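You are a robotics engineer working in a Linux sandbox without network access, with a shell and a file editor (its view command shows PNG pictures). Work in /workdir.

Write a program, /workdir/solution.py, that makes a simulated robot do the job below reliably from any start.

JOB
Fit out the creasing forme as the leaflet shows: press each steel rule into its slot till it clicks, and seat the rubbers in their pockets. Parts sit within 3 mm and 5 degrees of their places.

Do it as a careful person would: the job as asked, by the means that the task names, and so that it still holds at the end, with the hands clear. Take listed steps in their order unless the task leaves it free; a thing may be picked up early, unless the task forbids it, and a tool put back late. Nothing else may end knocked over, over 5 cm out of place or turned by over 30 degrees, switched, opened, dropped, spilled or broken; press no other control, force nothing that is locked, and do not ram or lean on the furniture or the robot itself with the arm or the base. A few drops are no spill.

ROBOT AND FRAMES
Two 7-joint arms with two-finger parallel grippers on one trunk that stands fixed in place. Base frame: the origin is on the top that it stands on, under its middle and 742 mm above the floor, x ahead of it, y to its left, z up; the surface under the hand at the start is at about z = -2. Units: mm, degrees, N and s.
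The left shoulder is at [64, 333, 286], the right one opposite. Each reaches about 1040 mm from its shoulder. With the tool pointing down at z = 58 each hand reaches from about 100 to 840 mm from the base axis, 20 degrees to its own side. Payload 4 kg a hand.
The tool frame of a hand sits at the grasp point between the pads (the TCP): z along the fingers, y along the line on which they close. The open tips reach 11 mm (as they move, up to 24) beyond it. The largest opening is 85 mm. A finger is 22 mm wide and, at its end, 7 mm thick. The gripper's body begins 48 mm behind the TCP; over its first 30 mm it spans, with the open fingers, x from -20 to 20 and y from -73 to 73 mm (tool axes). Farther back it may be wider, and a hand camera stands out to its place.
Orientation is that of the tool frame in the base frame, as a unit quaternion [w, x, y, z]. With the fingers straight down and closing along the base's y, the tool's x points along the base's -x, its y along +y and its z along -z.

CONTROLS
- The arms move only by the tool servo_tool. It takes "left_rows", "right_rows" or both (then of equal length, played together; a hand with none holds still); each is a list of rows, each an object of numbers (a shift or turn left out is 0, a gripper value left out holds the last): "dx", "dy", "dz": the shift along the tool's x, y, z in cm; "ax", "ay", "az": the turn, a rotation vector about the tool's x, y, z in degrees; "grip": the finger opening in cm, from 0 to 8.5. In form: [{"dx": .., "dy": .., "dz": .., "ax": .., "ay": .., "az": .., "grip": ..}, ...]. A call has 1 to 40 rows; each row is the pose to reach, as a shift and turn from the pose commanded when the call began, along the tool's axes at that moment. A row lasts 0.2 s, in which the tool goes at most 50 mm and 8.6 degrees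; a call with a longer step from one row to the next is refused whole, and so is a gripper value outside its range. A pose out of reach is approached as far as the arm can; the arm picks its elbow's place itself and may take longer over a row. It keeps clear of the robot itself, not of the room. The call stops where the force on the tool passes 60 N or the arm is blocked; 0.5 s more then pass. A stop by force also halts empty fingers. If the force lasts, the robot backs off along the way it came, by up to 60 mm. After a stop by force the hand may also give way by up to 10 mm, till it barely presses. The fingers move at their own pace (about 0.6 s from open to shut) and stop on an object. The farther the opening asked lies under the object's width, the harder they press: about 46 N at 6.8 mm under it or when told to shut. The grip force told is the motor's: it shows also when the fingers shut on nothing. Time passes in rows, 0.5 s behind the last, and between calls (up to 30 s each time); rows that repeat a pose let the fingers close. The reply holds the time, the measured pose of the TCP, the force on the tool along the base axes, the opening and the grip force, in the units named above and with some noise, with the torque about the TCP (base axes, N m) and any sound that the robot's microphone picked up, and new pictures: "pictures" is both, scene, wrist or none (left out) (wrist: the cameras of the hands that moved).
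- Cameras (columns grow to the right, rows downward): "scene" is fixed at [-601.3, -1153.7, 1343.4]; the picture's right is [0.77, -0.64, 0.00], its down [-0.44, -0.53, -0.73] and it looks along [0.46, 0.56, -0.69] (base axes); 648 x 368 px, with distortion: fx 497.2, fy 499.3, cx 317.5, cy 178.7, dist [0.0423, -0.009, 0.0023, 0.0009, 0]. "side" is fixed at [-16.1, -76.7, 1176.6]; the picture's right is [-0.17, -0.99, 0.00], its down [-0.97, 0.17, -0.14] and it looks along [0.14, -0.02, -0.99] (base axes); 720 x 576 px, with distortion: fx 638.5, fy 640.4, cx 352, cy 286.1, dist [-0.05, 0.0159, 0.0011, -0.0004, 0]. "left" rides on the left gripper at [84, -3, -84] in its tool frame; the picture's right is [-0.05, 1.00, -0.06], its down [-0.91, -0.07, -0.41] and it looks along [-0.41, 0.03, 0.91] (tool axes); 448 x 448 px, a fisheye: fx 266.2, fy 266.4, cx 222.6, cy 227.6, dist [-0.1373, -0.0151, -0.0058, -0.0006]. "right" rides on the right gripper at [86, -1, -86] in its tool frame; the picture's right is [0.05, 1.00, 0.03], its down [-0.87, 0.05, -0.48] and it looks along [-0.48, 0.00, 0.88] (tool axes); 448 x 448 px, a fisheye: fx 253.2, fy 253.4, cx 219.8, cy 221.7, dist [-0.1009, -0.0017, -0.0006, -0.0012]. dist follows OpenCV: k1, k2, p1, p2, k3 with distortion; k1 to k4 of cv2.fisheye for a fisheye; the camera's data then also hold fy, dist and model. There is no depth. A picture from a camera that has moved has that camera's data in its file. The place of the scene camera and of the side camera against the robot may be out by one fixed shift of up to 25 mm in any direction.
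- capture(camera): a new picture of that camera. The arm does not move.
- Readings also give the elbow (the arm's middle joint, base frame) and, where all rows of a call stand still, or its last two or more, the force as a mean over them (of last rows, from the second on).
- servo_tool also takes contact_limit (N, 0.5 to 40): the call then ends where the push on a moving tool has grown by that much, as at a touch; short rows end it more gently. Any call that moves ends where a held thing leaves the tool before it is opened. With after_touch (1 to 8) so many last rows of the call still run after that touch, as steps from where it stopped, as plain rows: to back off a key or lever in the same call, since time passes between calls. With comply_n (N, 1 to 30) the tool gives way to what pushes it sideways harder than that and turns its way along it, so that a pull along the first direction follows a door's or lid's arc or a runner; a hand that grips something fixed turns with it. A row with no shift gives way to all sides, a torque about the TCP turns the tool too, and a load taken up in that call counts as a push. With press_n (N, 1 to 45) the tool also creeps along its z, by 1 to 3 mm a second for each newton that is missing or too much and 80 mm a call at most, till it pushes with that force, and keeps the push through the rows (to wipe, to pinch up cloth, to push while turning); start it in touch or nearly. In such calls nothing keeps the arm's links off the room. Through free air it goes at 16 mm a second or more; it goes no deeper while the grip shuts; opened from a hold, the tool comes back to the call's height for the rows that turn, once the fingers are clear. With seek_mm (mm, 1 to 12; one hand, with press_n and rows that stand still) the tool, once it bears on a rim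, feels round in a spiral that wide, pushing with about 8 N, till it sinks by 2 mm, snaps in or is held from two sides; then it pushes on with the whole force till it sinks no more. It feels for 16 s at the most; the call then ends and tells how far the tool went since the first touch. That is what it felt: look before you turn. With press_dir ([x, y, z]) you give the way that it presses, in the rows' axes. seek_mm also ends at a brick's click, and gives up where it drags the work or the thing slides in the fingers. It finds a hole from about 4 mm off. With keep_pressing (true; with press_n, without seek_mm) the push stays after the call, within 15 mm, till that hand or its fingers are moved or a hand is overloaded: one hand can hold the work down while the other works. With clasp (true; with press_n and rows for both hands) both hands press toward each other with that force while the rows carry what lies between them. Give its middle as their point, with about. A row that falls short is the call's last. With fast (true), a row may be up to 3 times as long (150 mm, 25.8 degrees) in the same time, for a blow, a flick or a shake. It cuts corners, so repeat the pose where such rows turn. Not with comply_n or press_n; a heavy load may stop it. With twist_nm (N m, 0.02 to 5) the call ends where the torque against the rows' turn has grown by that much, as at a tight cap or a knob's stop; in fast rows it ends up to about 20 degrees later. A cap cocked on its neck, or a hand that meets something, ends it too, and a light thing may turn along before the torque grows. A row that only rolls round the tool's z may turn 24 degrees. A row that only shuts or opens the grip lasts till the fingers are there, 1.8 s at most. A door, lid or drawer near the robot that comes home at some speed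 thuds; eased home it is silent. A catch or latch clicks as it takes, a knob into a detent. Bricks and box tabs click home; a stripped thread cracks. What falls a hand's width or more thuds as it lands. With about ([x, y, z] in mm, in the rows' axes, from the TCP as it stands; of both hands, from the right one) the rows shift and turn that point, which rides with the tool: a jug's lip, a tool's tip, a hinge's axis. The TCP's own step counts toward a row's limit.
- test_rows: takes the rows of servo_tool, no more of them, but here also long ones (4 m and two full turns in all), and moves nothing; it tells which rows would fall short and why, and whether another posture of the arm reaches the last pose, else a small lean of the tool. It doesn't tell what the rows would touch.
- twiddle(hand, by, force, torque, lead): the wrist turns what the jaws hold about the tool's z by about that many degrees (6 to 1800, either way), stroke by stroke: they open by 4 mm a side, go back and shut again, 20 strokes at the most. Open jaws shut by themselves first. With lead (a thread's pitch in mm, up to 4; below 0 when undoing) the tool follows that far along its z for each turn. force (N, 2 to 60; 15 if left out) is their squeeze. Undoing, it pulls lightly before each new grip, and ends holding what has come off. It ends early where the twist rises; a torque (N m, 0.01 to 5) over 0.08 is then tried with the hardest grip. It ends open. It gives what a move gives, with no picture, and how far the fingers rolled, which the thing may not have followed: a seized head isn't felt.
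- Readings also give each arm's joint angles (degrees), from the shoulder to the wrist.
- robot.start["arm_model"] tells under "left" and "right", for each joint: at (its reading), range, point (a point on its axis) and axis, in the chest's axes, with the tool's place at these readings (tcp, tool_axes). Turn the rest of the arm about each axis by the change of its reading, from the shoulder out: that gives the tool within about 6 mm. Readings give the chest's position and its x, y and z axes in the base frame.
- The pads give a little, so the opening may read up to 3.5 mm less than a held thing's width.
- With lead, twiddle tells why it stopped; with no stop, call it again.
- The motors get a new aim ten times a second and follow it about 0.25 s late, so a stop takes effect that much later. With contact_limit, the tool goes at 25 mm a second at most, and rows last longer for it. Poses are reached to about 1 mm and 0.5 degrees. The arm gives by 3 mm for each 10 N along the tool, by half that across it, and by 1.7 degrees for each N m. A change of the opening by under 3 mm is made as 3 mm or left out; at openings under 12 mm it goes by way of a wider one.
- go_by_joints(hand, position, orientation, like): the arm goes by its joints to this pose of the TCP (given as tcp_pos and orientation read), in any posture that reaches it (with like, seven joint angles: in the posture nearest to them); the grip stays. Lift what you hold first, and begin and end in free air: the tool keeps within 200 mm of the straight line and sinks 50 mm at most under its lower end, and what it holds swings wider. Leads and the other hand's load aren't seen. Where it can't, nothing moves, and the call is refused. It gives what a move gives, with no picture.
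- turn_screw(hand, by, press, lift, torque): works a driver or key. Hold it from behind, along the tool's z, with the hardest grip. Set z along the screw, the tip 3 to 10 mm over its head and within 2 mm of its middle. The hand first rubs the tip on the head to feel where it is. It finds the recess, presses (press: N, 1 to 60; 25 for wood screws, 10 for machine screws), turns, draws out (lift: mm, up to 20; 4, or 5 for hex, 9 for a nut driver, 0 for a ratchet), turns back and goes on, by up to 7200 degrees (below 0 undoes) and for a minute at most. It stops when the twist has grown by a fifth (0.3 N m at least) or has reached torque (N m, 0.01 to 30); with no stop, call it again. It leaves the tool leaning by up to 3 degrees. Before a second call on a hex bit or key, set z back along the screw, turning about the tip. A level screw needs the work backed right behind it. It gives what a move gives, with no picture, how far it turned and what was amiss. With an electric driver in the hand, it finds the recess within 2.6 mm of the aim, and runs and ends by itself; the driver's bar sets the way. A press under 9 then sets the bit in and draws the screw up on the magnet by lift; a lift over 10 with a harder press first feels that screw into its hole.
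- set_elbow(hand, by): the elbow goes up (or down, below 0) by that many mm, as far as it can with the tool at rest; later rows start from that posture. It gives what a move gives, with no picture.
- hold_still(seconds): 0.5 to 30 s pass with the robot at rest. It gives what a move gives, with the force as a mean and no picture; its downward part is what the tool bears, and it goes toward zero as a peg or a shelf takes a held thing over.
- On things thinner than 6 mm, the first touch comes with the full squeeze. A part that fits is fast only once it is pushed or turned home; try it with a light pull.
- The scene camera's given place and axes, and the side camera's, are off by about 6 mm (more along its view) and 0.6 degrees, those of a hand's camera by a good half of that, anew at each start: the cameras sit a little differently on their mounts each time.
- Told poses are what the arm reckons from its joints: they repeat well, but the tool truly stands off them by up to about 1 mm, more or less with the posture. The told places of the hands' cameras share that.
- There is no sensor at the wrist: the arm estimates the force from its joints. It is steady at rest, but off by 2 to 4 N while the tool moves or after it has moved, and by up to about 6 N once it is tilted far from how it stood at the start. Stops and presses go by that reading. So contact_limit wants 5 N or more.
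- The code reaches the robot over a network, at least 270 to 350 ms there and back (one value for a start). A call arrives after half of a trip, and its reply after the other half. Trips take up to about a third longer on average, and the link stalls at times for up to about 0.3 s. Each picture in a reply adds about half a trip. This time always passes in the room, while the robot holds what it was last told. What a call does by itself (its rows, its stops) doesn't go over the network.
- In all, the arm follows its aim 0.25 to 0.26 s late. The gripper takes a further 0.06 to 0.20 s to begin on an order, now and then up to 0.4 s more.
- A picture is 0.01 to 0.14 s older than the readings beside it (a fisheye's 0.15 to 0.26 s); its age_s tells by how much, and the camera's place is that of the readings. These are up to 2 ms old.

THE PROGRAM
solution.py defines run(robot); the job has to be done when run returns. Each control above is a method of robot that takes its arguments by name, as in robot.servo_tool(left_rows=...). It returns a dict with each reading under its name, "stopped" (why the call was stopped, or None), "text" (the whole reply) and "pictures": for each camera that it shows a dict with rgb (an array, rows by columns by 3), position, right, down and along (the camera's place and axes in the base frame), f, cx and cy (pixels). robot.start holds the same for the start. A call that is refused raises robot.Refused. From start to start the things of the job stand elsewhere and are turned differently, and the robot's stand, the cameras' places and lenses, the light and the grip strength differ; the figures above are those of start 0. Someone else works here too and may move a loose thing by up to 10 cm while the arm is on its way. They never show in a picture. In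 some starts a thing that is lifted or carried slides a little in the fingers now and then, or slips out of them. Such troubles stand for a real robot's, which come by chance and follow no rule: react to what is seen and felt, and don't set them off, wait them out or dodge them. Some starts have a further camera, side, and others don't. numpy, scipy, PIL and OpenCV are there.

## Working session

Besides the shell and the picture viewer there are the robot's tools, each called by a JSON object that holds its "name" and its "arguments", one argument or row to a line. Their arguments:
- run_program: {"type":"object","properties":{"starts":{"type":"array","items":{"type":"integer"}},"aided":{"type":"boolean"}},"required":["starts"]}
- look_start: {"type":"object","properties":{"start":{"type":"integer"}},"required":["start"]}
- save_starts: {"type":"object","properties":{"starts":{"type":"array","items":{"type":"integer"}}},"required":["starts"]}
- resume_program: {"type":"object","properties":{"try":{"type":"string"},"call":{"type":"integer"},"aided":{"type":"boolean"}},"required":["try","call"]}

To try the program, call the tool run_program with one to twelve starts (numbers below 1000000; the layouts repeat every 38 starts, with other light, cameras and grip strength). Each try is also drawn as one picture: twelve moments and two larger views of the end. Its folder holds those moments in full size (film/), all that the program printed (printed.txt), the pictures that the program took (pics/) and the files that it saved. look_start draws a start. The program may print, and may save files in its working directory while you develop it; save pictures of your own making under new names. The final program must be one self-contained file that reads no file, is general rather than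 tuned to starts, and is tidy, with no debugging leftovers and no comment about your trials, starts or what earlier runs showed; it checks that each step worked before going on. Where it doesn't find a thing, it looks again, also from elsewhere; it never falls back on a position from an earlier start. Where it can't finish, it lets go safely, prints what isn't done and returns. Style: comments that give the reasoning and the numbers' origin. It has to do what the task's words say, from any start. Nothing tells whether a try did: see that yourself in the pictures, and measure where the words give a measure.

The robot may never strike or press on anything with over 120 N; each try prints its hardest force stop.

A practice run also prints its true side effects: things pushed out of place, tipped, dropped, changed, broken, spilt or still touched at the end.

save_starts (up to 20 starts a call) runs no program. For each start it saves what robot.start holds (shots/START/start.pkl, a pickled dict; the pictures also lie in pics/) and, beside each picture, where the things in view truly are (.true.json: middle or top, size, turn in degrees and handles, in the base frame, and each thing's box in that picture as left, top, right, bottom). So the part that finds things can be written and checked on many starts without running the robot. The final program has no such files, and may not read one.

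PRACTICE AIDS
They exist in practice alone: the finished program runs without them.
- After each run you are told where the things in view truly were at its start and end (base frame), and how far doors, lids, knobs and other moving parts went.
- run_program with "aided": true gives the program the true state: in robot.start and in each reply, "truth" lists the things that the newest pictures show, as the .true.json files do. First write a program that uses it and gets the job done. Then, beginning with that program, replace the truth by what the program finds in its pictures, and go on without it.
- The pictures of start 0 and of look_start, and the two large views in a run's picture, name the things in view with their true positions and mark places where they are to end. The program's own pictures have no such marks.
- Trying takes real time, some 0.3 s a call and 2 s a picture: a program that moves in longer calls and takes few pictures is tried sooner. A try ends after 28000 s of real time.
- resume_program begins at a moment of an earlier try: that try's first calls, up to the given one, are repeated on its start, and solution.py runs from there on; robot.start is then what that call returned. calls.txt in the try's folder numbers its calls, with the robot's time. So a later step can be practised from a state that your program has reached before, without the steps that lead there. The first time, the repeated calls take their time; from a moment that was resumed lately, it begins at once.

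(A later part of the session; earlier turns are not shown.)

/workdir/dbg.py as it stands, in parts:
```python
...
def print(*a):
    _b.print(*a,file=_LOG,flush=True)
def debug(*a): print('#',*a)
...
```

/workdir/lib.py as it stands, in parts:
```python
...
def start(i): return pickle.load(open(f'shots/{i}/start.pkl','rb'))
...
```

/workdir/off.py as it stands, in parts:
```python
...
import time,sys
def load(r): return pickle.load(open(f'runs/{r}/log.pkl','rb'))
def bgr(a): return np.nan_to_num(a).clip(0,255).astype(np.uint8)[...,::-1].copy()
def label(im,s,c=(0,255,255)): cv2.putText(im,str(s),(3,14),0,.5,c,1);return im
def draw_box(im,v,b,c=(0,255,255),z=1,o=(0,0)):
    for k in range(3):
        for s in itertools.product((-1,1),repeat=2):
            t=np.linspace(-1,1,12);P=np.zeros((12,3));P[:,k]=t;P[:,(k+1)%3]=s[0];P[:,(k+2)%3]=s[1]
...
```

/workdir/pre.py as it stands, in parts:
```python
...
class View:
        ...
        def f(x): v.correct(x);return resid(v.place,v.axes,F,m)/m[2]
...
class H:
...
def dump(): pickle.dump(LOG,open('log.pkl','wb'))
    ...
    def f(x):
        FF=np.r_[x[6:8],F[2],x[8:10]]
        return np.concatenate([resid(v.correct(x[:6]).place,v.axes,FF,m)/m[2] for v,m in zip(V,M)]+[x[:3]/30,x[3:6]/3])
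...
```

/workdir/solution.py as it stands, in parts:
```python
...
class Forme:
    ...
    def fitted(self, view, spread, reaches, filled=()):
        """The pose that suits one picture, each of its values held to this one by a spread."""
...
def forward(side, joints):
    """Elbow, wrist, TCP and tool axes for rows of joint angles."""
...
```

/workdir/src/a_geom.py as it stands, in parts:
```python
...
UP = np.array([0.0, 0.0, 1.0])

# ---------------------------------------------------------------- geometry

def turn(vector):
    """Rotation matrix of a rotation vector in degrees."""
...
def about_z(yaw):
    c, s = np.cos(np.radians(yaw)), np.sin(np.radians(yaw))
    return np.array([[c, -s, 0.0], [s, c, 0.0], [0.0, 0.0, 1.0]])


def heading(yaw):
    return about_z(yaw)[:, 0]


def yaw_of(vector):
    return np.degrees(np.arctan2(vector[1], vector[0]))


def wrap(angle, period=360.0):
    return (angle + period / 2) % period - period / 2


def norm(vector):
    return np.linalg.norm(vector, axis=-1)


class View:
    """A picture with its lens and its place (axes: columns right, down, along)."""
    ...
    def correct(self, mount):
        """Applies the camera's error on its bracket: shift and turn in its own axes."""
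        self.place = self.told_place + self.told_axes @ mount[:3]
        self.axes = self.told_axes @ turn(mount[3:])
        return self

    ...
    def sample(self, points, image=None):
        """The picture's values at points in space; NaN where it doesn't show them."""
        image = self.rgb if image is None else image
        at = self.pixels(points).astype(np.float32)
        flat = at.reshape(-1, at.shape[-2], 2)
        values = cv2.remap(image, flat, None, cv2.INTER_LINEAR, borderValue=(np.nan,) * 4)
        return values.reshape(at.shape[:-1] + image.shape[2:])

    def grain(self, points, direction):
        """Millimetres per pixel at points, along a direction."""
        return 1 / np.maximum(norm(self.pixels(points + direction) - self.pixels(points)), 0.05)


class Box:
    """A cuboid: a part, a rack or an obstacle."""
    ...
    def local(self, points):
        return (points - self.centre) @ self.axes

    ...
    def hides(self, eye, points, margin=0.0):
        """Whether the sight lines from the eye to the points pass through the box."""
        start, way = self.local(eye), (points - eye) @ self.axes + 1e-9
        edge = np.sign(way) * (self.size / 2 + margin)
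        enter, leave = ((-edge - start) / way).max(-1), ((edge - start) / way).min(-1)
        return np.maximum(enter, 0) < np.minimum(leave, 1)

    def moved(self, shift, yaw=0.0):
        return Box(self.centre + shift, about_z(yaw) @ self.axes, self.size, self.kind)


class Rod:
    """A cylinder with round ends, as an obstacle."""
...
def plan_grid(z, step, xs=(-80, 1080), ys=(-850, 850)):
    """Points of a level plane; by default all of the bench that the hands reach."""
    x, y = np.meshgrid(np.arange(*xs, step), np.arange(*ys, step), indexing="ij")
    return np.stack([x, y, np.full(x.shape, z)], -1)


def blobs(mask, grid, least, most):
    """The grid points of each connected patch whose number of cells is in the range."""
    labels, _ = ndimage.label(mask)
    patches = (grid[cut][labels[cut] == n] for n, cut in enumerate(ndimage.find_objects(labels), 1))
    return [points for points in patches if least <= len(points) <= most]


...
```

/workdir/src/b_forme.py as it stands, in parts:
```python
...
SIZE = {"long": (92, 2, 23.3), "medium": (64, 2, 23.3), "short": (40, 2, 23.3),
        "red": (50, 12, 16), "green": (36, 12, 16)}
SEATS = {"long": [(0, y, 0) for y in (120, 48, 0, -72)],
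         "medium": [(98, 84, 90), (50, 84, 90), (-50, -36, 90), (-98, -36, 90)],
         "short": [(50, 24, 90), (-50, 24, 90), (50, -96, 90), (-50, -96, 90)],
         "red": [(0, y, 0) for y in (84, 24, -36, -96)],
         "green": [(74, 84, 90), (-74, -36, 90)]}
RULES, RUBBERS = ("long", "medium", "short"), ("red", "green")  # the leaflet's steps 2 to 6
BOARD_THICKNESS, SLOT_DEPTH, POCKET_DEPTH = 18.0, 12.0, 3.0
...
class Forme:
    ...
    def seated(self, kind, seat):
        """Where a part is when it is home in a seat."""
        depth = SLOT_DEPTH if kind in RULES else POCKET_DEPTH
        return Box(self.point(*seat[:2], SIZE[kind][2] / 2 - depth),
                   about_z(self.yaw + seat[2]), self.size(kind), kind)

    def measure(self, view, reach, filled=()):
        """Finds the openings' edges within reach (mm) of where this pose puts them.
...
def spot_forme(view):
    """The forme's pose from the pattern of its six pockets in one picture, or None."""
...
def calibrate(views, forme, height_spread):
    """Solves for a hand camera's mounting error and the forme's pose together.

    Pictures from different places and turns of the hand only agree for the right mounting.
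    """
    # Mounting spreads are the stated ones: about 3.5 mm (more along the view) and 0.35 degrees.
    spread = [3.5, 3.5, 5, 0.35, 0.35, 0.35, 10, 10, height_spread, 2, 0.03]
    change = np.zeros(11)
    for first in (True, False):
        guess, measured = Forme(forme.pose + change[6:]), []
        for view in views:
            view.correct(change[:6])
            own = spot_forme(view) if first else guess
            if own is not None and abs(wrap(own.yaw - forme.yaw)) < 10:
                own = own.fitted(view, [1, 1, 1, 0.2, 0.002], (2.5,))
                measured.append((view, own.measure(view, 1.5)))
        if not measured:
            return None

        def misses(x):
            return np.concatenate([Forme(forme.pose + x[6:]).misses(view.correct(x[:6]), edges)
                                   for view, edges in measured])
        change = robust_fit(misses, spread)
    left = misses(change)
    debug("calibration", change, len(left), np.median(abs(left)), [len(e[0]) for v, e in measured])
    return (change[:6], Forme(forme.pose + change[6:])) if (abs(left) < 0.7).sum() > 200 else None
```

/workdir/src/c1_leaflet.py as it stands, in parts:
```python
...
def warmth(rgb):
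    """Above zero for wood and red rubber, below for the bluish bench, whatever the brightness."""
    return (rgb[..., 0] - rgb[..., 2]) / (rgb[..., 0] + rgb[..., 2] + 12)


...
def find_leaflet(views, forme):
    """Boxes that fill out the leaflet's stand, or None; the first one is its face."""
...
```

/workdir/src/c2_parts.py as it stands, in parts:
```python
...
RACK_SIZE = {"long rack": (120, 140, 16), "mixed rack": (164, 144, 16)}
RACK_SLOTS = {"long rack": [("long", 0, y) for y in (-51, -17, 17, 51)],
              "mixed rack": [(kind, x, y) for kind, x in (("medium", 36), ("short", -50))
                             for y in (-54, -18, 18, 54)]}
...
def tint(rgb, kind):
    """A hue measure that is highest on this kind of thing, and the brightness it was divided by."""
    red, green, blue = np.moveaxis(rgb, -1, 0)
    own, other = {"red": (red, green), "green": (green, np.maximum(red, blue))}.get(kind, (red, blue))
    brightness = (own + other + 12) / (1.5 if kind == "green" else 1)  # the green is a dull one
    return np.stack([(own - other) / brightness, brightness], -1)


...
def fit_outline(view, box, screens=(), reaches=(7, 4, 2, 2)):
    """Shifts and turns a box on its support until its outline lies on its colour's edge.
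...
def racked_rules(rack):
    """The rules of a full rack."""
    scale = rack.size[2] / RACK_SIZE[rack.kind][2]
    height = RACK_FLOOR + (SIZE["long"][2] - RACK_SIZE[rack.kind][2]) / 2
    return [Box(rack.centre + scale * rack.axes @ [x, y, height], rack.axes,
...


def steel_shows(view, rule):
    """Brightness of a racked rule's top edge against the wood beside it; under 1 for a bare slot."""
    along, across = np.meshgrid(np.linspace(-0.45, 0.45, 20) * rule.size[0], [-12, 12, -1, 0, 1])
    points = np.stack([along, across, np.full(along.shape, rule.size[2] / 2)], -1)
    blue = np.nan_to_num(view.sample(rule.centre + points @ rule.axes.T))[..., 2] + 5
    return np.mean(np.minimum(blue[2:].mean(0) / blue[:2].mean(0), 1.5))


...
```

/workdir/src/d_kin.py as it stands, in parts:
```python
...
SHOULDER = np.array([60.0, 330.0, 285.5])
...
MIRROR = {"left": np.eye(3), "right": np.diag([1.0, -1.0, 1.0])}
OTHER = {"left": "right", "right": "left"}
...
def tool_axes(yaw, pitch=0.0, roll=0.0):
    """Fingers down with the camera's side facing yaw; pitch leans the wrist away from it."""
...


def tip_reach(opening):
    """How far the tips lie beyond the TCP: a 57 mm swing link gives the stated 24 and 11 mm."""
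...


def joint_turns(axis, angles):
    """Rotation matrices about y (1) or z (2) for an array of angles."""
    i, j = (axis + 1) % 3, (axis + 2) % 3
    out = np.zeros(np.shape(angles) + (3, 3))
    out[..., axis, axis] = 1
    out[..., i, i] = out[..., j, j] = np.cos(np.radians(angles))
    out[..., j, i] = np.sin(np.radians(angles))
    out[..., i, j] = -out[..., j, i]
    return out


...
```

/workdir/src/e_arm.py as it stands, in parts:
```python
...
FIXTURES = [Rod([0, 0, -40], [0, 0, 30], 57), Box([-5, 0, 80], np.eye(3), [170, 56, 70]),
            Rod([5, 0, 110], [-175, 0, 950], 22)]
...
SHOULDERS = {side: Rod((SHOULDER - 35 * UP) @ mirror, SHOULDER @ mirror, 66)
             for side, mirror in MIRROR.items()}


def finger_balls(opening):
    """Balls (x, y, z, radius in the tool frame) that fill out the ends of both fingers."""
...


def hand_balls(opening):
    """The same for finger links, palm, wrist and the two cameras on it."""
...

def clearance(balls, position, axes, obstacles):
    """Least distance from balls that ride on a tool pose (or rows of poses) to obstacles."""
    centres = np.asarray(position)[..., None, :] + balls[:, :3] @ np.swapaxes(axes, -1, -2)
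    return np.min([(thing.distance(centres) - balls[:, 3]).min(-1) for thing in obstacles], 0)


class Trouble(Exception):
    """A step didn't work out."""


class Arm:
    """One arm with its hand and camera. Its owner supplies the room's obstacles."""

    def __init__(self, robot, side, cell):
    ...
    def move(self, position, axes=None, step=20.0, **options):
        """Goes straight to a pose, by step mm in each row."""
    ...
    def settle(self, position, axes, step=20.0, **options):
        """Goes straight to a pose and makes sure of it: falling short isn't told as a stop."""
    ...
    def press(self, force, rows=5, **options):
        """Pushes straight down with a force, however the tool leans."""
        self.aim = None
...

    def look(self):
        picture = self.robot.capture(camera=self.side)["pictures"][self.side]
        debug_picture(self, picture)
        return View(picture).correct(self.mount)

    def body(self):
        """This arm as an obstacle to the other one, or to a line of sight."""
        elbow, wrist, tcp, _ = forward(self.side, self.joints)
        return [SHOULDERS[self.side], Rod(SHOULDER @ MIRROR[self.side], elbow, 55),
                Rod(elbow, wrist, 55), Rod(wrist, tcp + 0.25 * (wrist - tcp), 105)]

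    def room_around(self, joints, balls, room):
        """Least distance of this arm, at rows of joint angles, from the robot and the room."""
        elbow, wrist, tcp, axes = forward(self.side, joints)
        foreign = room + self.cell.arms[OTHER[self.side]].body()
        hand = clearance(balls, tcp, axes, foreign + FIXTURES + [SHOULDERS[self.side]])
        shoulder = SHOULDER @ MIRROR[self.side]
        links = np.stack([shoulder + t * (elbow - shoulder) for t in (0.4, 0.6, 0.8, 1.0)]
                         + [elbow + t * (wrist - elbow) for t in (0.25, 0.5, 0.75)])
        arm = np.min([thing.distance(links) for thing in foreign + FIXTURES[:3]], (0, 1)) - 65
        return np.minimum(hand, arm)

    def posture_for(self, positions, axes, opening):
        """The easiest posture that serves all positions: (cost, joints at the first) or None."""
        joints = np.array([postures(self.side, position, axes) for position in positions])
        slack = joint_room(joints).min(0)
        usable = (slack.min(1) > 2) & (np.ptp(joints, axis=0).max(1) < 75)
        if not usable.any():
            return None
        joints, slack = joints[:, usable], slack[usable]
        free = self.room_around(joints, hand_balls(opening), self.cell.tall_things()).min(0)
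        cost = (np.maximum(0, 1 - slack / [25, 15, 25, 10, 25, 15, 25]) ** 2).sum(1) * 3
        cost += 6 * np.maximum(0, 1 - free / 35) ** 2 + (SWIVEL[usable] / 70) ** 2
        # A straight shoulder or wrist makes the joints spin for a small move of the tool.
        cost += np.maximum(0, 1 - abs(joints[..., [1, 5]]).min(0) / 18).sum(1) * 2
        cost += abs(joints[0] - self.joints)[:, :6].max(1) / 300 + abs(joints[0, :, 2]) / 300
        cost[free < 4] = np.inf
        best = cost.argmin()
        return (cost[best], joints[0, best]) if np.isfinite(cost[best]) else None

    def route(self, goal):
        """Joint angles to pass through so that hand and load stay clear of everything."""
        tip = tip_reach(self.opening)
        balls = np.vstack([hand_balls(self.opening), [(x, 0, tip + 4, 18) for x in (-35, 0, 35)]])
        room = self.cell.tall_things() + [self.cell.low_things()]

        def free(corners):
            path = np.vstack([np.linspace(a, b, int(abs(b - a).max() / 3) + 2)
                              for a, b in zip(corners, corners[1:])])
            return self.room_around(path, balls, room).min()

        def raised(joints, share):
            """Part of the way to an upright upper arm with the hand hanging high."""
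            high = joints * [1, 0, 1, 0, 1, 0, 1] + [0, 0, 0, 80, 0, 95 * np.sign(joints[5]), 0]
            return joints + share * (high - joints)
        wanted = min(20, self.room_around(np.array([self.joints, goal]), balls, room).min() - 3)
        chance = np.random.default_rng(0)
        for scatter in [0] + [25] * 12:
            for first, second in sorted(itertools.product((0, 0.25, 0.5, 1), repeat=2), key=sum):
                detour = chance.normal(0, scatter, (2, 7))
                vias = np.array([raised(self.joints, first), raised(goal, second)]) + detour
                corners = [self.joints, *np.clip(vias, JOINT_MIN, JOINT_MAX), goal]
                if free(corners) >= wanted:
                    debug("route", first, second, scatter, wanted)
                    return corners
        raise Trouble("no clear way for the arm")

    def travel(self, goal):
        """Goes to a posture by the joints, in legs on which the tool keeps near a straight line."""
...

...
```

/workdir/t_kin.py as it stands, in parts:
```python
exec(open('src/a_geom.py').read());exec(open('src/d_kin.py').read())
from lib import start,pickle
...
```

```bash
cd /workdir && python3 - <<'E'
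s=open('src/c2_parts.py').read()
s=s[:s.index("def steel_shows")]+'''def patch_box(points, forme, size, kind):
    """A box of a nominal size on the bench, lengthwise in the rectangle round a patch."""
    (x, y), sides, angle = cv2.minAreaRect(points[:, :2].astype(np.float32))
    size = forme.scale * np.array(size)
    axes = about_z(angle + 90 * (sides[0] < sides[1]))
    return Box([x, y, forme.table + size[2] / 2], axes, size, kind)


def lines_between(view, rack):
    """How much shows where only the medium rules' slots reach: tells the mixed rack's ends apart."""
    rows = [y for kind, _, y in RACK_SLOTS["mixed rack"] if kind == "medium"]
    spots = np.array([[(x, y + side, 8) for x in range(8, 28, 3) for y in rows] for side in (0, -12, 12)])
    red = np.nan_to_num(view.sample(rack.centre + rack.size[2] / 16 * spots @ rack.axes.T))[..., 0]
    return np.mean(abs(np.log((red[0] + 5) / (red[1:].mean(0) + 5))))


def spot_racks(view, forme, screens):
    """The racks that a picture shows, each with the share of its outline that was found."""
    grid = plan_grid(forme.table + 11, 2.5)
    mask = view.sample(grid, cv2.GaussianBlur(warmth(view.rgb), (0, 0), 0.8)) > 0.17
    for screen in screens:
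        mask[mask] = ~screen.hides(view.place, grid[mask], 3)
    # Filling covers the rules; opening drops a rubber that touches the rack.
    mask = ndimage.binary_fill_holes(ndimage.binary_closing(mask)).astype(np.uint8)
    mask = cv2.morphologyEx(mask, cv2.MORPH_OPEN, cv2.getStructuringElement(cv2.MORPH_ELLIPSE, (17, 17)))
    found = []
    for points in blobs(mask, grid, 1700, 6000):
        rack, share = max((fit_outline(view, patch_box(points, forme, size, kind).moved(0, yaw), screens)
                           for kind, size in RACK_SIZE.items() for yaw in (0, 90)), key=lambda fit: fit[1])
        if share > 0.75:
            found.append((max(rack, rack.moved(0, 180), key=lambda box: lines_between(view, box)), share))
    return found


def spot_rubbers(view, forme, screens):
    """The same for the rubbers that lie on the bench."""
    grid, found = plan_grid(forme.table + 11, 2.5), []
    for kind, least in (("red", 0.27), ("green", 0.1)):
        hue = np.nan_to_num(view.sample(grid, cv2.GaussianBlur(tint(view.rgb, kind)[..., 0], (0, 0), 0.8)))
        ground = cv2.morphologyEx(hue, cv2.MORPH_OPEN, np.ones((17, 17)))
        peak = cv2.dilate(hue, np.ones((7, 7)))
        mask = (2 * hue > peak + ground) & (peak - ground > 0.13) & (peak > least)
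        for points in blobs(mask, grid, 40, 500):
            guess = patch_box(points, forme, SIZE[kind], kind)
            if not any(screen.hides(view.place, guess.centre + 6 * UP) for screen in screens):
                found.append(fit_outline(view, guess, screens))
    return [(rubber, share) for rubber, share in found if share > 0.65]
'''
open('src/c2_parts.py','w').write(s)

s=open('src/d_kin.py').read()
s=s.replace('''def joint_turns(''','''def tips_at(point, yaw, pitch=0.0, roll=0.0, opening=0.0):
    """The tool pose that brings the fingers' ends down to a point; a leaning one dips a corner."""
    corner = -11 * np.sign(pitch)
    middle = corner * min(1.0, abs(pitch) / 40) ** 2  # of the lowest 8 mm of the pad
    axes = tool_axes(yaw, pitch, roll)
    lift = (middle - corner) * np.sin(np.radians(pitch))
    return point + lift * UP - axes @ [middle, 0, tip_reach(opening)], axes


def joint_turns(''')
open('src/d_kin.py','w').write(s)

s=open('src/e_arm.py').read()
s=s.replace('''    def route(self, goal):''','''    def go_easiest(self, choices, hover=0.0):
        """Goes over the easiest of several (cost, position, axes), and tells which pose that is."""
        best = np.inf, None, None
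        for cost, position, axes in sorted(choices, key=lambda choice: choice[0]):
            found = cost < best[0] and self.posture_for([position + hover * UP, position], axes, self.opening)
            if found and cost + found[0] < best[0]:
                best = cost + found[0], found[1], (position, axes)
        if best[1] is None:
            raise Trouble("a place is out of reach")
        self.travel(best[1])
        return best[2]

    def route(self, goal):''')
s=s.replace('''    def body(self):''','''    def screens(self):
        """Fingers and palm, as far as they stand in the way of the hand's own camera."""
        tip, half = tip_reach(self.opening), self.opening / 2
        parts = [((0, sign * (half + 7), tip - 30), (23, 15, 60)) for sign in (1, -1)]
        parts += [((0, 0, tip - 85), (40, 150, 90))]
        return [Box(self.position + self.axes @ centre, self.axes, size) for centre, size in parts]

    def body(self):''')
s=s.replace("cost += abs(joints[0] - self.joints)[:, :6].max(1) / 300 + abs(joints[0, :, 2]) / 300","cost += (abs(joints[0] - self.joints) / ([300] * 6 + [600])).max(1) + abs(joints[0, :, 2]) / 300")
open('src/e_arm.py','w').write(s)
E
cat > src/f_cell.py <<'E'


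# ---------------------------------------------------------------- knowing the bench

# Where the left hand looks from 450 mm up, and waits; the right one does so in mirror image.
FIRST_LOOKS = [(360, 380), (130, 150), (470, 60)]
FURTHER_LOOKS = [(700, 330), (780, 60), (200, 520), (520, 540), (300, 200), (560, 200), (40, 60)]
PARKING = np.array([150.0, 690.0, 450.0])


class Cell:
    """What is known of the bench, and the looking and feeling that find it out."""

    def __init__(self, robot):
        self.robot = robot
        self.arms = {side: Arm(robot, side, self) for side in MIRROR}
        self.forme = self.leaflet = None
        self.sighted = {}  # each rack or loose rubber: (how often it was seen, how coarsely at best)
        self.emptied = set()  # racks' slots that hold no rule any more
        self.filled = {}  # each finished seat: its part

    def tall_things(self):
        """Until the leaflet is found, it may stand anywhere ahead."""
        if self.leaflet is None:
            return [Box([950, 0, 0], np.eye(3), [1400, 3000, 600])]
        return self.leaflet + [Box([0, 0, self.forme.table - 50], np.eye(3), [4000, 4000, 100])]

    def low_things(self):
        """A slab over all that lies on the bench: racked and seated rules end 33 mm above it."""
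        return Box([0, 0, self.forme.table if self.forme else 5], np.eye(3), [4000, 4000, 66])

    def things(self, kind):
        """Those of a kind that were seen from two places or more, the surest first."""
        seen = [box for box in self.sighted if box.kind == kind and self.sighted[box][0] > 1]
        count = 1 if kind in RACK_SIZE else len(self.free_seats(kind))
        return sorted(seen, key=lambda box: -self.sighted[box][0])[:count]

    def free_seats(self, kind):
        return [seat for seat in SEATS[kind] if seat not in self.filled]

    def offers(self, kind):
        """The parts of a kind that wait: (part, the thing to be sighted for it, its slot's number)."""
        if kind in RUBBERS:
            return [(rubber, rubber, None) for rubber in self.things(kind)]
        return [(rule, rack, slot) for name in RACK_SIZE for rack in self.things(name)
                for slot, rule in enumerate(racked_rules(rack))
                if rule.kind == kind and (name, slot) not in self.emptied]

    def neighbours(self, part):
        """All that a hand at this part could meet."""
        boxes = self.forme.boxes() + self.leaflet + FIXTURES + list(self.filled.values())
        boxes += [rack for name in RACK_SIZE for rack in self.things(name)]
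        boxes += [other for kind in SEATS for other, _, _ in self.offers(kind)
                  if norm(other.centre - part.centre) > 8]
        return [box for box in boxes if box.distance(part.centre) < 200] + self.tall_things()[-1:]

    def record(self, box, coarseness, votes=1):
        """Adds a sighting. The finest one gives the pose; a rack keeps its way round."""
        for old in [old for old in self.sighted if old.kind == box.kind]:
            if norm(old.centre - box.centre) < 14:
                old_votes, old_coarseness = self.sighted.pop(old)
                votes += old_votes
                if old_coarseness < coarseness:
                    box, coarseness = old, old_coarseness
        self.sighted[box] = votes, coarseness

    def take_in(self, view, forme):
        screens = self.leaflet + forme.boxes() + list(self.filled.values())
        for box, share in spot_racks(view, forme, screens) + spot_rubbers(view, forme, screens):
            self.record(box, max(view.grain(box.centre, box.axes[:, k]) for k in (0, 1)) / share ** 3)

    def make_room_for(self, arm):
        other = self.arms[OTHER[arm.side]]
        if not other.parked:
            mirror = MIRROR[other.side]
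            other.go_easiest([(0, PARKING @ mirror, tool_axes(yaw)) for yaw in range(0, 360, 90)])
            other.parked = True

    def look_at(self, arm, point, distance, yaws=range(0, 360, 45), pitches=(15, 30, 45, 0, -15)):
        """A picture with the point in its free upper part; at a pitch of 15 it is from right above."""
        self.make_room_for(arm)
        sight = np.array([84, 0, -84]) + distance * np.array([-0.26, 0, 0.97])
        turns = [(abs(pitch - pitches[0]) / 15, tool_axes(yaw, pitch)) for yaw in yaws for pitch in pitches]
        try:
            arm.go_easiest([(cost, point - axes @ sight, axes) for cost, axes in turns])
        except (Trouble, self.robot.Refused) as trouble:
            debug("no view", point, trouble)
            return []
        return [arm.look()]

    def look_over(self, arm, places):
        return [view for x, y in places
                for view in self.look_at(arm, np.array([x, y, 0.0]) @ MIRROR[arm.side], 450)]

    def feel_height(self, arm, spots):
        """Touches one of the spots with shut fingertips and gives its height."""
        arm.grip(0)
        position, axes = arm.go_easiest([(pitch / 5, *tips_at(spot, yaw, pitch)) for spot in spots
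                                         for yaw in range(0, 360, 45) for pitch in (0, 20, 40)], 65)
        arm.move(position + 12 * UP, axes)
        if not arm.move(position - 12 * UP, axes, 1.0, contact_limit=6)["stopped"]:
            raise Trouble("the fingers don't meet the forme")
        height = spots[0][2] + arm.position[2] - position[2]
        arm.move(position + 75 * UP, axes)
        return height

    def tune(self, arm, views):
        """Calibrates a hand's camera on the forme; cameras are poor at height, so that is felt."""
        outwards = yaw_of(self.forme.origin - SHOULDER @ MIRROR[arm.side])
        for y, distance, yaw, pitch in ((60, 230, -110, 0), (-60, 200, 0, 0), (0, 260, 0, 35), (0, 200, 110, 0)):
            views += self.look_at(arm, self.forme.point(0, y), distance, outwards + yaw + np.array([0, -20, 20]),
                                  pitch + np.array([0, 15, -15, -50]))
        seen = calibrate(views, self.forme, 8)[1]
        height = self.feel_height(arm, [seen.point(-88, 60), seen.point(88, -40)])
        arm.grip(85)
        arm.mount, arm.forme = calibrate(views, Forme(np.r_[seen.pose[:2], height, seen.pose[3:]]), 0.01)
        debug("FORME", arm.side, arm.forme.pose, arm.forme.scale, height - seen.pose[2])

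    def survey(self):
        """Finds forme and leaflet from high up, calibrates both hands, and notes the parts."""
        fixed = [View(picture) for name, picture in self.robot.start["pictures"].items() if name not in MIRROR]
        views = {side: [] for side in MIRROR}
        for arm in self.arms.values():
            arm.move(np.r_[arm.position[:2], max(arm.position[2], 400)], step=40)
        for places in (FIRST_LOOKS, FURTHER_LOOKS):
            for side, arm in self.arms.items():
                if arm.forme:
                    continue
                views[side] += self.look_over(arm, places)
                if self.leaflet is None:
                    fits = [(len(forme.measure(view, 1.5)[0]), forme) for view in views[side] + fixed
                            for forme in [spot_forme(view)] if forme]
                    self.forme = max(fits, key=lambda fit: fit[0], default=(0, None))[1]
                    self.leaflet = self.forme and find_leaflet(views[side] + fixed, self.forme)
                if self.leaflet is None:
                    continue
                try:
                    self.tune(arm, views[side])
                except (Trouble, self.robot.Refused) as trouble:
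                    print(f"The {side} hand isn't ready yet: {trouble}")
                    arm.back_off()
                    continue
                self.forme = arm.forme
                views[side] = [view.correct(arm.mount) for view in views[side]]
                self.leaflet = find_leaflet(views[side], arm.forme) or self.leaflet
                for view in views[side]:
                    self.take_in(view, arm.forme)
        if not self.ready_arms():
            raise Trouble("the forme and its leaflet weren't found")

    def ready_arms(self, near=None):
        arms = [arm for arm in self.arms.values() if arm.forme]
        return arms if near is None else sorted(
            arms, key=lambda arm: abs(norm((near - SHOULDER @ MIRROR[arm.side])[:2]) - 420) + 100 * arm.parked)

    def search(self, kind, near=None):
        """Looks from more and more places, first round a spot, until no part of a kind is missing."""
        looks = [(arm, np.array([x, y, 0.0]) @ MIRROR[arm.side], 450) for arm in self.ready_arms(near)
                 for x, y in FURTHER_LOOKS + FIRST_LOOKS]
        if near is not None:
            looks = [(self.ready_arms(near)[0], near + 60 * heading(yaw), 280) for yaw in (0, 120, 240)] + looks
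        for arm, point, distance in looks:
            if len(self.offers(kind)) >= len(self.free_seats(kind)):
                return
            if arm.opening < 80:
                arm.grip(85)
            for view in self.look_at(arm, point, distance):
                self.take_in(view, arm.forme)
E
cat > src/g_plan.py <<'E'


# ---------------------------------------------------------------- choosing a grip

HOVER = 60.0  # lifts a part's foot well over all that lies on the bench


class Grip:
    """One way to hold an upright part. Turned by 90 degrees, the hand takes it by its ends."""

    def __init__(self, part, yaw, pitch, roll, shift, slack):
        self.yaw, self.pitch, self.roll, self.shift = yaw, pitch, roll, shift
        self.by_ends = yaw % 180 != 0
        self.width = part.size[0 if self.by_ends else 1]
        self.opening = self.width + slack
        # The tips stay 3 mm over the board when the part is home.
        sunk = (SLOT_DEPTH if part.kind in RULES else POCKET_DEPTH) / SIZE[part.kind][2]
        self.depth = part.size[2] * (1 - sunk) - 3
        # A lean towards the camera spoils its view, and a roll twists the part where it stands.
        self.cost = (max(pitch / 18, -pitch / 9) + abs(roll) / (2 if part.kind in RULES else 4)
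                     + abs(shift) / (4 if self.by_ends else 7) + 0.7 * self.by_ends + 1.5 * (slack < 10))

    def pose(self, part, roll=0.0):
        yaw = part.yaw + self.yaw
        point = np.r_[part.centre[:2], part.top - self.depth] + self.shift * heading(yaw)
        return tips_at(point, yaw, self.pitch, roll, self.width)

    def crowding(self, pose, opening, neighbours):
        """A cost for how near fingers and hand come to other things; endless if they would touch."""
        fingers = clearance(finger_balls(opening), *pose, neighbours)
        hand = clearance(hand_balls(opening), *pose, neighbours)
        return np.inf if fingers < 0.3 or hand < 2 else max(0.0, 2.5 - fingers) * 1.5 + max(0.0, 1 - hand / 8)


def grips_for(part, neighbours):
    """All grips for which there is room where the part stands, as (cost, grip), cheapest first."""
    pitches = (0, 10, 20, 30, 45, -10, -20, -30)
    if part.kind in RULES:
        ways = itertools.product((0, 180), pitches, (0, 3, -3, 6, -6, 9, -9, 13, -13), [0], [12])
    else:
        far = part.size[0] / 2 - 3
        ways = itertools.chain(
            itertools.product((0, 180), pitches, (0, 10, -10, 20, -20), (0, far / 2, -far / 2, far, -far), (12, 6)),
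            itertools.product((90, 270), pitches, [0], (0, 4, -4, 7, -7, 10, -10), (12, 6)))
    grips = [Grip(part, *way) for way in ways]
    rated = [(grip.cost + grip.crowding(grip.pose(part, grip.roll), grip.opening, neighbours), grip) for grip in grips]
    return sorted((choice for choice in rated if np.isfinite(choice[0])), key=lambda choice: choice[0])


def reach_for(arm, pose, opening):
    """(Cost, joints) to hover over a pose and go down to it, or None."""
    return arm.posture_for([pose[0] + HOVER * UP, pose[0]], pose[1], opening)


def easiest_seat(cell, arm, kind, grip):
    """For a part in this grip: (cost, joints over the seat, seat, half turn or none), or None."""
    choices = []
    for seat in cell.free_seats(kind):
        home = arm.forme.seated(kind, seat)
        neighbours = cell.neighbours(home)
        for flip in (0, 180):
            pose = grip.pose(home.moved(0, flip))
            cost = grip.crowding(pose, grip.width + 5, neighbours)
            found = np.isfinite(cost) and reach_for(arm, pose, grip.opening)
            if found:
                choices.append((cost + found[0], found[1], seat, flip))
    return min(choices, key=lambda choice: choice[0], default=None)


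def plan(cell, part, penalty):
    """The easiest (cost, arm, grip, joints over the part) that also serves a free seat, or None."""
    best = None
    for (cost, grip), arm in itertools.product(grips_for(part, cell.neighbours(part)), cell.ready_arms()):
        bound = best[0] - 0.5 if best else np.inf
        cost += 0.5 * arm.parked + penalty(arm, grip)
        pick = cost < bound and reach_for(arm, grip.pose(part, grip.roll), grip.opening)
        put = pick and cost + pick[0] < bound and easiest_seat(cell, arm, part.kind, grip)
        if put and cost + pick[0] + put[0] < bound + 0.5:
            best = cost + pick[0] + put[0], arm, grip, pick[1]
    return best
E
python3 - <<'E'
s=open('/workdir/src/b_forme.py').read()
s=s.replace('''        if not measured:
            return None
''','''        if not measured:
            raise Trouble("the hand's camera doesn't find the forme")
''').replace('''    return (change[:6], Forme(forme.pose + change[6:])) if (abs(left) < 0.7).sum() > 200 else None
''','''    if (abs(left) < 0.7).sum() < 200:
        raise Trouble("the hand's pictures of the forme don't agree")
    return change[:6], Forme(forme.pose + change[6:])
''')
open('/workdir/src/b_forme.py','w').write(s)
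s=open('/workdir/src/e_arm.py').read()
s=s.replace('''class Trouble(Exception):
    """A step didn't work out."""


''','')
s=s.replace('''    def look(self):''','''    def back_off(self):
        """Takes the fingertips straight up, well over all that lies on the bench."""
        self.aim = self.position, self.axes
        self.move(np.r_[self.position[:2], max(self.position[2], self.cell.low_things().top + 75)], step=10)

    def look(self):''')
open('/workdir/src/e_arm.py','w').write(s)
s=open('/workdir/src/a_geom.py').read()
s=s.replace('''

# ---------------------------------------------------------------- geometry''','''

class Trouble(Exception):
    """A step didn't work out."""


# ---------------------------------------------------------------- geometry''')
open('/workdir/src/a_geom.py','w').write(s)
E
cat > t_plan.py <<'E'
from off import *
import off
off.debug=off.debug_reply=lambda *a:None
Ls=pickle.load(open('layouts.pkl','rb'))
class R: pass
for i in map(int,sys.argv[1:]) if sys.argv[1:] else Ls:
    l=Ls[i];r=R();r.start=start(i);c=Cell(r);c.forme=Forme(l['forme']);c.leaflet=[Box(*b) for b in l['leaflet']]
    for b in l['things']: c.sighted[Box(*b)]=3,1
    for a in c.arms.values(): a.forme=c.forme
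    park={s:a.posture_for([PARKING@MIRROR[s]],tool_axes(0),85)[1] for s,a in c.arms.items()}
    for s,a in c.arms.items(): a.joints=park[s];a.parked=True
    t0=time.time();o=[]
    for kind in RULES+RUBBERS:
        while c.free_seats(kind):
            P=[(plan(c,p,lambda *a:0),p,t,s) for p,t,s in c.offers(kind)]
            G=[p for p in P if p[0]]
            if not G: o.append('FAIL %s %s'%(kind,[p[1].centre[:2].round() for p in P]));break
            (cost,arm,g,j),p,t,s=max(G,key=lambda p:p[0][0])
            seat=easiest_seat(c,arm,kind,g)[2]
            if s is None: del c.sighted[t]
            else: c.emptied.add((t.kind,s))
            c.filled[seat]=c.forme.seated(kind,seat)
            for a in c.arms.values(): a.parked=a is not arm
            o.append(arm.side[0].upper()+('%s%.0f(%s%d,%d,%.0f)'%(kind[0],cost,'E'*g.by_ends,g.pitch,g.roll,g.shift) if cost>3.5 else ''))
        o.append('|')
    print(i,'%.0fs'%(time.time()-t0),''.join(o))
E
python3 t_plan.py
```

```text
0 9s RRRR|Lm5(45,0,0)LLL|Rs4(45,0,0)LLL|Rr4(-10,0,0)RRR|Rg4(E-10,0,0)L|
1 9s LLLL|LLLL|LLLL|LRRL|LL|
2 9s Rl8(10,13,0)Rl6(0,9,0)RR|LLLL|LLLL|Rr5(E45,0,0)LLL|RR|
3 8s LLLL|LLLL|LLLL|Rr5(-20,0,0)LLL|LL|
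4 9s LLLL|LLRR|RRRR|Rr9(E0,0,-10)LRL|LR|
5 9s RRRR|LLLL|LLLR|Lr4(E10,0,0)RLL|RR|
6 9s RRRR|LLLL|Ls4(0,0,0)LLL|Rr4(-20,0,0)LRR|LL|
7 9s RRRR|Lm9(45,-3,0)LLL|Rs4(45,0,0)RRR|Rr4(E0,0,-4)RRR|RR|
8 9s RRRR|RRRR|RRRR|Rr4(E-10,0,0)LRR|LL|
9 10s RRRR|LLLL|LRLL|Rr4(-10,0,0)RRR|RL|
10 10s LLLL|Lm4(45,0,0)RRR|LLLL|RLRFAIL red [array([475., -45.])]|LL|
11 9s LLLL|LLLL|LLLL|Lr5(45,0,0)LLL|LL|
12 9s LLRR|LLLL|LLLL|Rr5(-20,0,0)LLL|LL|
13 10s Rl4(45,0,0)RRR|RRRR|RRRR|Rr4(-20,0,0)RRR|RR|
14 10s RRRR|Rm5(45,0,0)Rm4(45,0,0)LL|RRRR|Lr5(E-20,0,0)LLL|RL|
15 10s LLLL|Lm4(45,0,0)RRR|RRRR|RLLL|LL|
16 8s LLRR|LLLL|LLLL|LRLL|LL|
17 9s LLLL|LLLL|Rs6(45,0,0)LLL|LLRR|Rg4(30,0,0)R|
18 8s RRRR|RRRR|LLRR|RLLL|LL|
19 8s LLRR|LLLL|LLLL|LRLL|RL|
20 9s RLLL|RRRR|RRRR|LRRR|RL|
21 9s RRRR|Lm6(45,0,0)LLL|RLLL|RLLL|LR|
22 8s LLRR|LLLL|LLLL|Lr4(E-10,0,0)LLL|LL|
23 9s RRRR|LLLL|LLLR|Rr5(-20,0,0)RRR|RR|
24 9s RRRR|LLLL|Ls4(45,0,0)LLL|Lr6(E-20,0,0)RRR|Lg4(30,0,0)L|
25 8s LRRR|LLLL|LLLL|LLLL|LL|
26 9s LLLL|LLRR|RRRR|Rr4(30,0,0)RLL|RL|
27 8s LLLL|RRRR|RRRR|RLRR|RR|
```

```bash
cd /workdir && python3 - <<'E'
s=open('src/e_arm.py').read()
s=s.replace('''    def body(self):
        """This arm as an obstacle to the other one, or to a line of sight."""
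        elbow, wrist, tcp, _ = forward(self.side, self.joints)
        return [SHOULDERS[self.side], Rod(SHOULDER @ MIRROR[self.side], elbow, 55),
                Rod(elbow, wrist, 55), Rod(wrist, tcp + 0.25 * (wrist - tcp), 105)]

''','')
s=s.replace('''def clearance(''','''def body(side, joints):
    """An arm as an obstacle to the other one."""
    elbow, wrist, tcp, _ = forward(side, joints)
    return [SHOULDERS[side], Rod(SHOULDER @ MIRROR[side], elbow, 55),
            Rod(elbow, wrist, 55), Rod(wrist, tcp + 0.25 * (wrist - tcp), 105)]


def clearance(''')
s=s.replace('''             for side, mirror in MIRROR.items()}
''','''             for side, mirror in MIRROR.items()}
PARKED = np.array([-76.0, 12, 0, 66, 0, 102, 0])  # swung out to its own side, the hand 450 mm up
''')
s=s.replace('''        foreign = room + self.cell.arms[OTHER[self.side]].body()
''','').replace("foreign +","room +")
s=s.replace('''        free = self.room_around(joints, hand_balls(opening), self.cell.tall_things()).min(0)
''','''        room = self.cell.tall_things() + body(OTHER[self.side], PARKED)
        free = self.room_around(joints, hand_balls(opening), room).min(0)
''')
s=s.replace('''        room = self.cell.tall_things() + [self.cell.low_things()]
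''','''        other = self.cell.arms[OTHER[self.side]]
        room = self.cell.tall_things() + [self.cell.low_things()] + body(other.side, other.joints)
''')
open('src/e_arm.py','w').write(s)
s=open('src/f_cell.py').read()
s=s.replace('''PARKING = np.array([150.0, 690.0, 450.0])
''','').replace(", and waits;",";")
s=s.replace('''            mirror = MIRROR[other.side]
            other.go_easiest([(0, PARKING @ mirror, tool_axes(yaw)) for yaw in range(0, 360, 90)])
''','''            other.travel(PARKED)
''')
open('src/f_cell.py','w').write(s)
s=open('t_plan.py').read()
s=s.replace("park={s:a.posture_for([PARKING@MIRROR[s]],tool_axes(0),85)[1] for s,a in c.arms.items()}","park={s:PARKED for s in MIRROR}")
open('t_plan.py','w').write(s)
s=open('src/e_arm.py').read()
s=s.replace('''        picture = self.robot.capture(camera=self.side)["pictures"][self.side]
        debug_picture(self, picture)
        return View(picture).correct(self.mount)''','''        reply = self.robot.capture(camera=self.side)
        debug_picture(self, reply)
        return View(reply["pictures"][self.side]).correct(self.mount)''')
open('src/e_arm.py','w').write(s)
E
cat > dbg.py <<'E'
import pickle as _pk, time as _time, inspect as _insp, sys as _sys
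np.set_printoptions(precision=2,suppress=True,linewidth=200)
_PICS=[];_N=[-2]
import builtins as _b,os as _os
_LOG=None if _os.environ.get('OFFLINE') else open('log.txt','w')
def _log(*a): _b.print(*a,file=_LOG,flush=True)
def print(*a):
    _log(*(('!!',) if _LOG else ()),*a)
    if _LOG: _b.print(*a)
def debug(*a): _log('#',*a)
def _who():
    f=_sys._getframe(2);o=[]
    while f and len(o)<3:
        if f.f_code.co_name not in('note','play','look','<module>','run','<listcomp>'): o.append(f.f_code.co_name)
        f=f.f_back
    return '<'.join(o)
def debug_reply(arm,r):
    _N[0]+=1
    _log(' ',_N[0],r['clock'],arm.side[0],_who(),arm.position,'y%.1f t%.0f'%(yaw_of(arm.axes[:,0]),np.degrees(np.arccos(min(1,-arm.axes[2,2])))),'g',arm.opening,'F',arm.force,(r['stopped'] or '')[:70],r.get('heard') or '')
def debug_picture(arm,r):
    _N[0]+=1
    p=dict(r['pictures'][arm.side]);p['rgb']=cv2.imencode('.png',p['rgb'])[1];T=r.get('truth')
    _PICS.append(dict(side=arm.side,pic=p,mount=arm.mount.copy(),who=_who(),position=arm.position,axes=arm.axes,opening=arm.opening,forme=None if arm.forme is None else arm.forme.pose,truth=T,call=_N[0]))
    s=''
    for t in T or []:
        d=(np.array(t['centre'])-arm.position)@arm.axes
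        if norm(d-[0,0,24])<30: s+=' HELD %s %s yaw %.0f tilt %s'%(t['name'][:5],d,wrap(t['yaw']-yaw_of(arm.axes[:,0]),90),t['tilt'])
    _log(' ',_N[0],'picture',len(_PICS)-1,_who(),s)
def debug_dump(robot): _pk.dump(dict(pics=_PICS,start=robot.start),open('log.pkl','wb'))
E
python3 - <<'E'
s=open('/workdir/off.py').read()
s=s.replace("def load(r): return pickle.load(open(f'runs/{r}/log.pkl','rb'))","""def load(r):
    L=pickle.load(open(f'runs/{r}/log.pkl','rb'))
    for p in L['pics']:
        if p['pic']['rgb'].ndim<3: p['pic']['rgb']=cv2.imdecode(p['pic']['rgb'],1)
        p['view']=View(p['pic']).correct(p['mount'])
    return L""")
open('/workdir/off.py','w').write(s)
E
cat > src/h_job.py <<'E'


# ---------------------------------------------------------------- the job

class Job:
    def __init__(self, robot):
        self.robot, self.cell = robot, Cell(robot)

    def take(self, kind):
        cell = self.cell
        plans = [(plan(cell, offer[0], lambda arm, grip: 0), offer) for offer in cell.offers(kind)]
        plans = [p for p in plans if p[0]]
        if not plans:
            raise Trouble("no part can be taken")
        (cost, arm, grip, joints), (part, thing, slot) = max(plans, key=lambda p: p[0][0] - 3 * p[0][1].parked)
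        debug("PLAN", kind, arm.side, cost, part.centre, vars(grip))
        self.arm = arm
        cell.make_room_for(arm)
        arm.grip(grip.opening)
        arm.travel(joints)
        view = arm.look()
        guess = thing.moved((arm.forme.table + thing.size[2] / 2 - thing.centre[2]) * UP)
        seen, share = fit_outline(view, guess, cell.leaflet + arm.forme.boxes() + arm.screens())
        debug("SEEN", seen.centre - thing.centre, seen.yaw - thing.yaw, share, getattr(seen, "bloat", 0))
        votes = cell.sighted.pop(thing)[0]
        if share < 0.6:
            cell.search(kind, thing.centre)
            raise Trouble("it isn't where it was")
        cell.record(seen, 0, votes)
        part = seen if slot is None else racked_rules(seen)[slot]
        position, axes = grip.pose(part, grip.roll)
        arm.settle(position + (grip.depth + 6) * UP, axes, contact_limit=10)
        arm.settle(position, axes, 3, contact_limit=10)
        arm.grip(0 if kind in RULES else grip.width - 4)
        if abs(arm.opening - grip.width) > 1.5:
            raise Trouble("missed")
        error = (arm.position - position) @ axes * [1, 0, 1]
        if slot is None:
            cell.sighted.pop(seen)
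        else:
            cell.emptied.add((thing.kind, slot))
        arm.move(position + 14 * UP, axes, 3)
        arm.move(position + HOVER * UP, axes, 10)
        arm.look()
        if abs(arm.opening - grip.width) > 1.5:
            raise Trouble("LOST on lifting")
        return arm, grip, error

    def put(self, kind, arm, grip, error):
        cell = self.cell
        _, joints, seat, flip = easiest_seat(cell, arm, kind, grip)
        arm.travel(joints)
        view = arm.look()
        if abs(arm.opening - grip.width) > 1.5:
            raise Trouble("LOST on the way")
        forme = arm.forme.fitted(view, [0.4, 0.4, 0.01, 0.1, 1e-4], (2, 1.5), cell.filled)
        home = forme.seated(kind, seat)
        debug("SEAT", seat, home.centre - arm.forme.seated(kind, seat).centre, len(forme.measure(view, 1.5, cell.filled)[0]))
        position, axes = grip.pose(home.moved(0, flip))
        position = position + axes @ error
        depth = forme.scale * (SLOT_DEPTH if kind in RULES else POCKET_DEPTH)
        arm.settle(position + (depth + 3) * UP, axes, contact_limit=10)
        arm.look()
        heard = [arm.move(position - 3 * UP, axes, 1.0, contact_limit=6).get("heard")]
        debug("SHORT first", kind, arm.position[2] - position[2], (arm.position - position) @ axes)
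        if arm.position[2] - position[2] > 0.5 * depth:
            heard += [arm.press(12, seek_mm=4).get("heard")]
            debug("SHORT seek", kind, arm.position[2] - position[2], (arm.position - position) @ axes)
        if kind in RULES:
            for force in (20, 32, 45):
                if not any(heard):
                    heard += [arm.press(force).get("heard")]
                    debug("SHORT press", force, arm.position[2] - position[2])
            if not any(heard):
                print("no snap", seat)
        else:
            arm.press(12)
            debug("SHORT press", arm.position[2] - position[2])
        arm.grip(grip.opening if kind in RULES else grip.width + 5)
        arm.move(arm.position + 15 * UP, step=4)
        arm.move(position + HOVER * UP, axes, 10)
        cell.filled[seat] = home
        if kind in RUBBERS:
            seen, share = fit_outline(arm.look(), home, arm.screens(), (3, 2))
            debug("SEATED", home.local(seen.centre), wrap(seen.yaw - home.yaw), share)

    def run(self):
        self.cell.survey()
        for kind in RULES + RUBBERS:
            for _ in range(len(SEATS[kind]) + 2):
                if self.cell.free_seats(kind):
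                    try:
                        self.cell.search(kind) if not self.cell.offers(kind) and kind in RUBBERS else 0
                        self.put(kind, *self.take(kind))
                    except (Trouble, self.robot.Refused) as trouble:
                        print(kind, trouble)
                        self.arm.look()
                        self.arm.grip(self.arm.opening + 12)
                        self.arm.back_off()
                        self.arm.look()
        self.arm.move(self.arm.position + 80 * UP)
        print("filled", len(self.cell.filled))


def run(robot):
    try:
        Job(robot).run()
    finally:
        debug_dump(robot)
E
cat > build.sh <<'E'
cat src/a_geom.py dbg.py src/[b-z]*.py > solution.py; python3 -m py_compile solution.py
E
sh build.sh
```

```text
(no output)
```

{"name": "run_program", "arguments": {
  "starts": [3,5],
  "aided": true
}}

```text
start 3: the program ran to its end; ended at 878 s after 417 calls; force stops 0; side effects: none; picture: runs/011_start3/film.png
truly, at the start (base frame, mm): ejection rubber middle [607.0, 330.0, 1.0], turned 157.0 degrees; ejection rubber middle [292.0, 452.0, 1.0], turned -115.0 degrees; ejection rubber middle [108.0, 258.0, 1.0], turned 66.0 degrees; ejection rubber middle [400.0, 384.0, 1.0], turned 158.0 degrees; ejection rubber middle [151.0, -198.0, 1.0], turned -60.0 degrees; ejection rubber middle [475.0, -179.0, 1.0], turned -132.0 degrees; long creasing rule middle [300.0, 344.0, 13.0], turned 107.0 degrees; long creasing rule middle [310.0, 309.0, 13.0], turned 107.0 degrees; long creasing rule middle [321.0, 275.0, 13.0], turned 107.0 degrees; long creasing rule middle [331.0, 240.0, 13.0], turned 107.0 degrees; medium creasing rule middle [252.0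, -197.0, 13.0], turned 87.0 degrees; medium creasing rule middle [290.0, -199.0, 13.0], turned 87.0 degrees; medium creasing rule middle [328.0, -201.0, 13.0], turned 87.0 degrees; medium creasing rule middle [367.0, -203.0, 13.0], turned 87.0 degrees; short creasing rule middle [248.0, -288.0, 13.0], turned 87.0 degrees; short creasing rule middle [286.0, -290.0, 13.0], turned 87.0 degrees
truly, at the end (base frame, mm): ejection rubber middle [342.0, 50.0, 17.0], turned 92.0 degrees; ejection rubber middle [344.0, -13.0, 18.0], turned 92.0 degrees; ejection rubber middle [339.0, 113.0, 18.0], turned 92.0 degrees; ejection rubber middle [347.0, -77.0, 17.0], turned 92.0 degrees; ejection rubber middle [418.0, 117.0, 17.0], turned 92.0 degrees; ejection rubber middle [266.0, -16.0, 17.0], turned 92.0 degrees; long creasing rule middle [339.0, 152.0, 12.0], turned 92.0 degrees; long creasing rule middle [341.0, 75.0, 12.0], turned 92.0 degrees; long creasing rule middle [320.0, 274.0, 13.0], turned 107.0 degrees; long creasing rule middle [343.0, 25.0, 12.0], turned 92.0 degrees; medium creasing rule middle [444.0, 117.0, 12.0], turned 92.0 degrees; medium creasing rule middle [291.0, -15.0, 12.0], turned 92.0 degrees; medium creasing rule middle [241.0, -17.0, 12.0], turned 92.0 degrees; medium creasing rule middle [393.0, 115.0, 12.0], turned 92.0 degrees; short creasing rule middle [399.0, -75.0, 12.0], turned 92.0 degrees; short creasing rule middle [289.0, 48.0, 12.0], turned 92.0 degrees
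long LOST on lifting
long no part can be taken
long no part can be taken
filled 17

start 5: the program ran to its end; ended at 1029 s after 480 calls; force stops 0; side effects: none; picture: runs/011_start5/film.png
truly, at the start (base frame, mm): ejection rubber middle [190.0, 313.0, 1.0], turned -24.0 degrees; ejection rubber middle [629.0, 201.0, 1.0], turned 9.0 degrees; ejection rubber middle [431.0, 216.0, 1.0], turned 29.0 degrees; ejection rubber middle [243.0, 445.0, 1.0], turned -127.0 degrees; ejection rubber middle [182.0, -97.0, 1.0], turned 33.0 degrees; ejection rubber middle [539.0, -351.0, 1.0], turned -144.0 degrees; long creasing rule middle [300.0, 310.0, 11.0], turned 84.0 degrees; long creasing rule middle [297.0, 278.0, 11.0], turned 84.0 degrees; long creasing rule middle [293.0, 246.0, 11.0], turned 84.0 degrees; long creasing rule middle [289.0, 213.0, 11.0], turned 84.0 degrees; medium creasing rule middle [253.0, -301.0, 11.0], turned 80.0 degrees; medium creasing rule middle [287.0, -306.0, 11.0], turned 80.0 degrees; medium creasing rule middle [320.0, -312.0, 11.0], turned 80.0 degrees; medium creasing rule middle [354.0, -318.0, 11.0], turned 80.0 degrees; short creasing rule middle [239.0, -381.0, 11.0], turned 80.0 degrees; short creasing rule middle [273.0, -387.0, 11.0], turned 80.0 degrees
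truly, at the end (base frame, mm): ejection rubber middle [351.0, 69.0, 15.0], turned -91.0 degrees; ejection rubber middle [349.0, -102.0, 15.0], turned -91.0 degrees; ejection rubber middle [447.0, 147.0, 9.0], turned -91.0 degrees; ejection rubber middle [349.0, -46.0, 15.0], turned 90.0 degrees; ejection rubber middle [280.0, -45.0, 15.0], turned 89.0 degrees; ejection rubber middle [421.0, 67.0, 15.0], turned -90.0 degrees; long creasing rule middle [351.0, 103.0, 10.0], turned 89.0 degrees; long creasing rule middle [350.0, 34.0, 10.0], turned 89.0 degrees; long creasing rule middle [350.0, -11.0, 10.0], turned 89.0 degrees; long creasing rule middle [349.0, -79.0, 10.0], turned 89.0 degrees; medium creasing rule middle [302.0, -45.0, 10.0], turned 90.0 degrees; medium creasing rule middle [257.0, -44.0, 10.0], turned 89.0 degrees; medium creasing rule middle [444.0, 68.0, 10.0], turned 89.0 degrees; medium creasing rule middle [398.0, 68.0, 10.0], turned 89.0 degrees; short creasing rule middle [396.0, -103.0, 10.0], turned 89.0 degrees; short creasing rule middle [302.0, -102.0, 10.0], turned 89.0 degrees
short LOST on lifting
short no part can be taken
short no part can be taken
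red the arm was stopped on its way
red it isn't where it was
red it isn't where it was
filled 16
```

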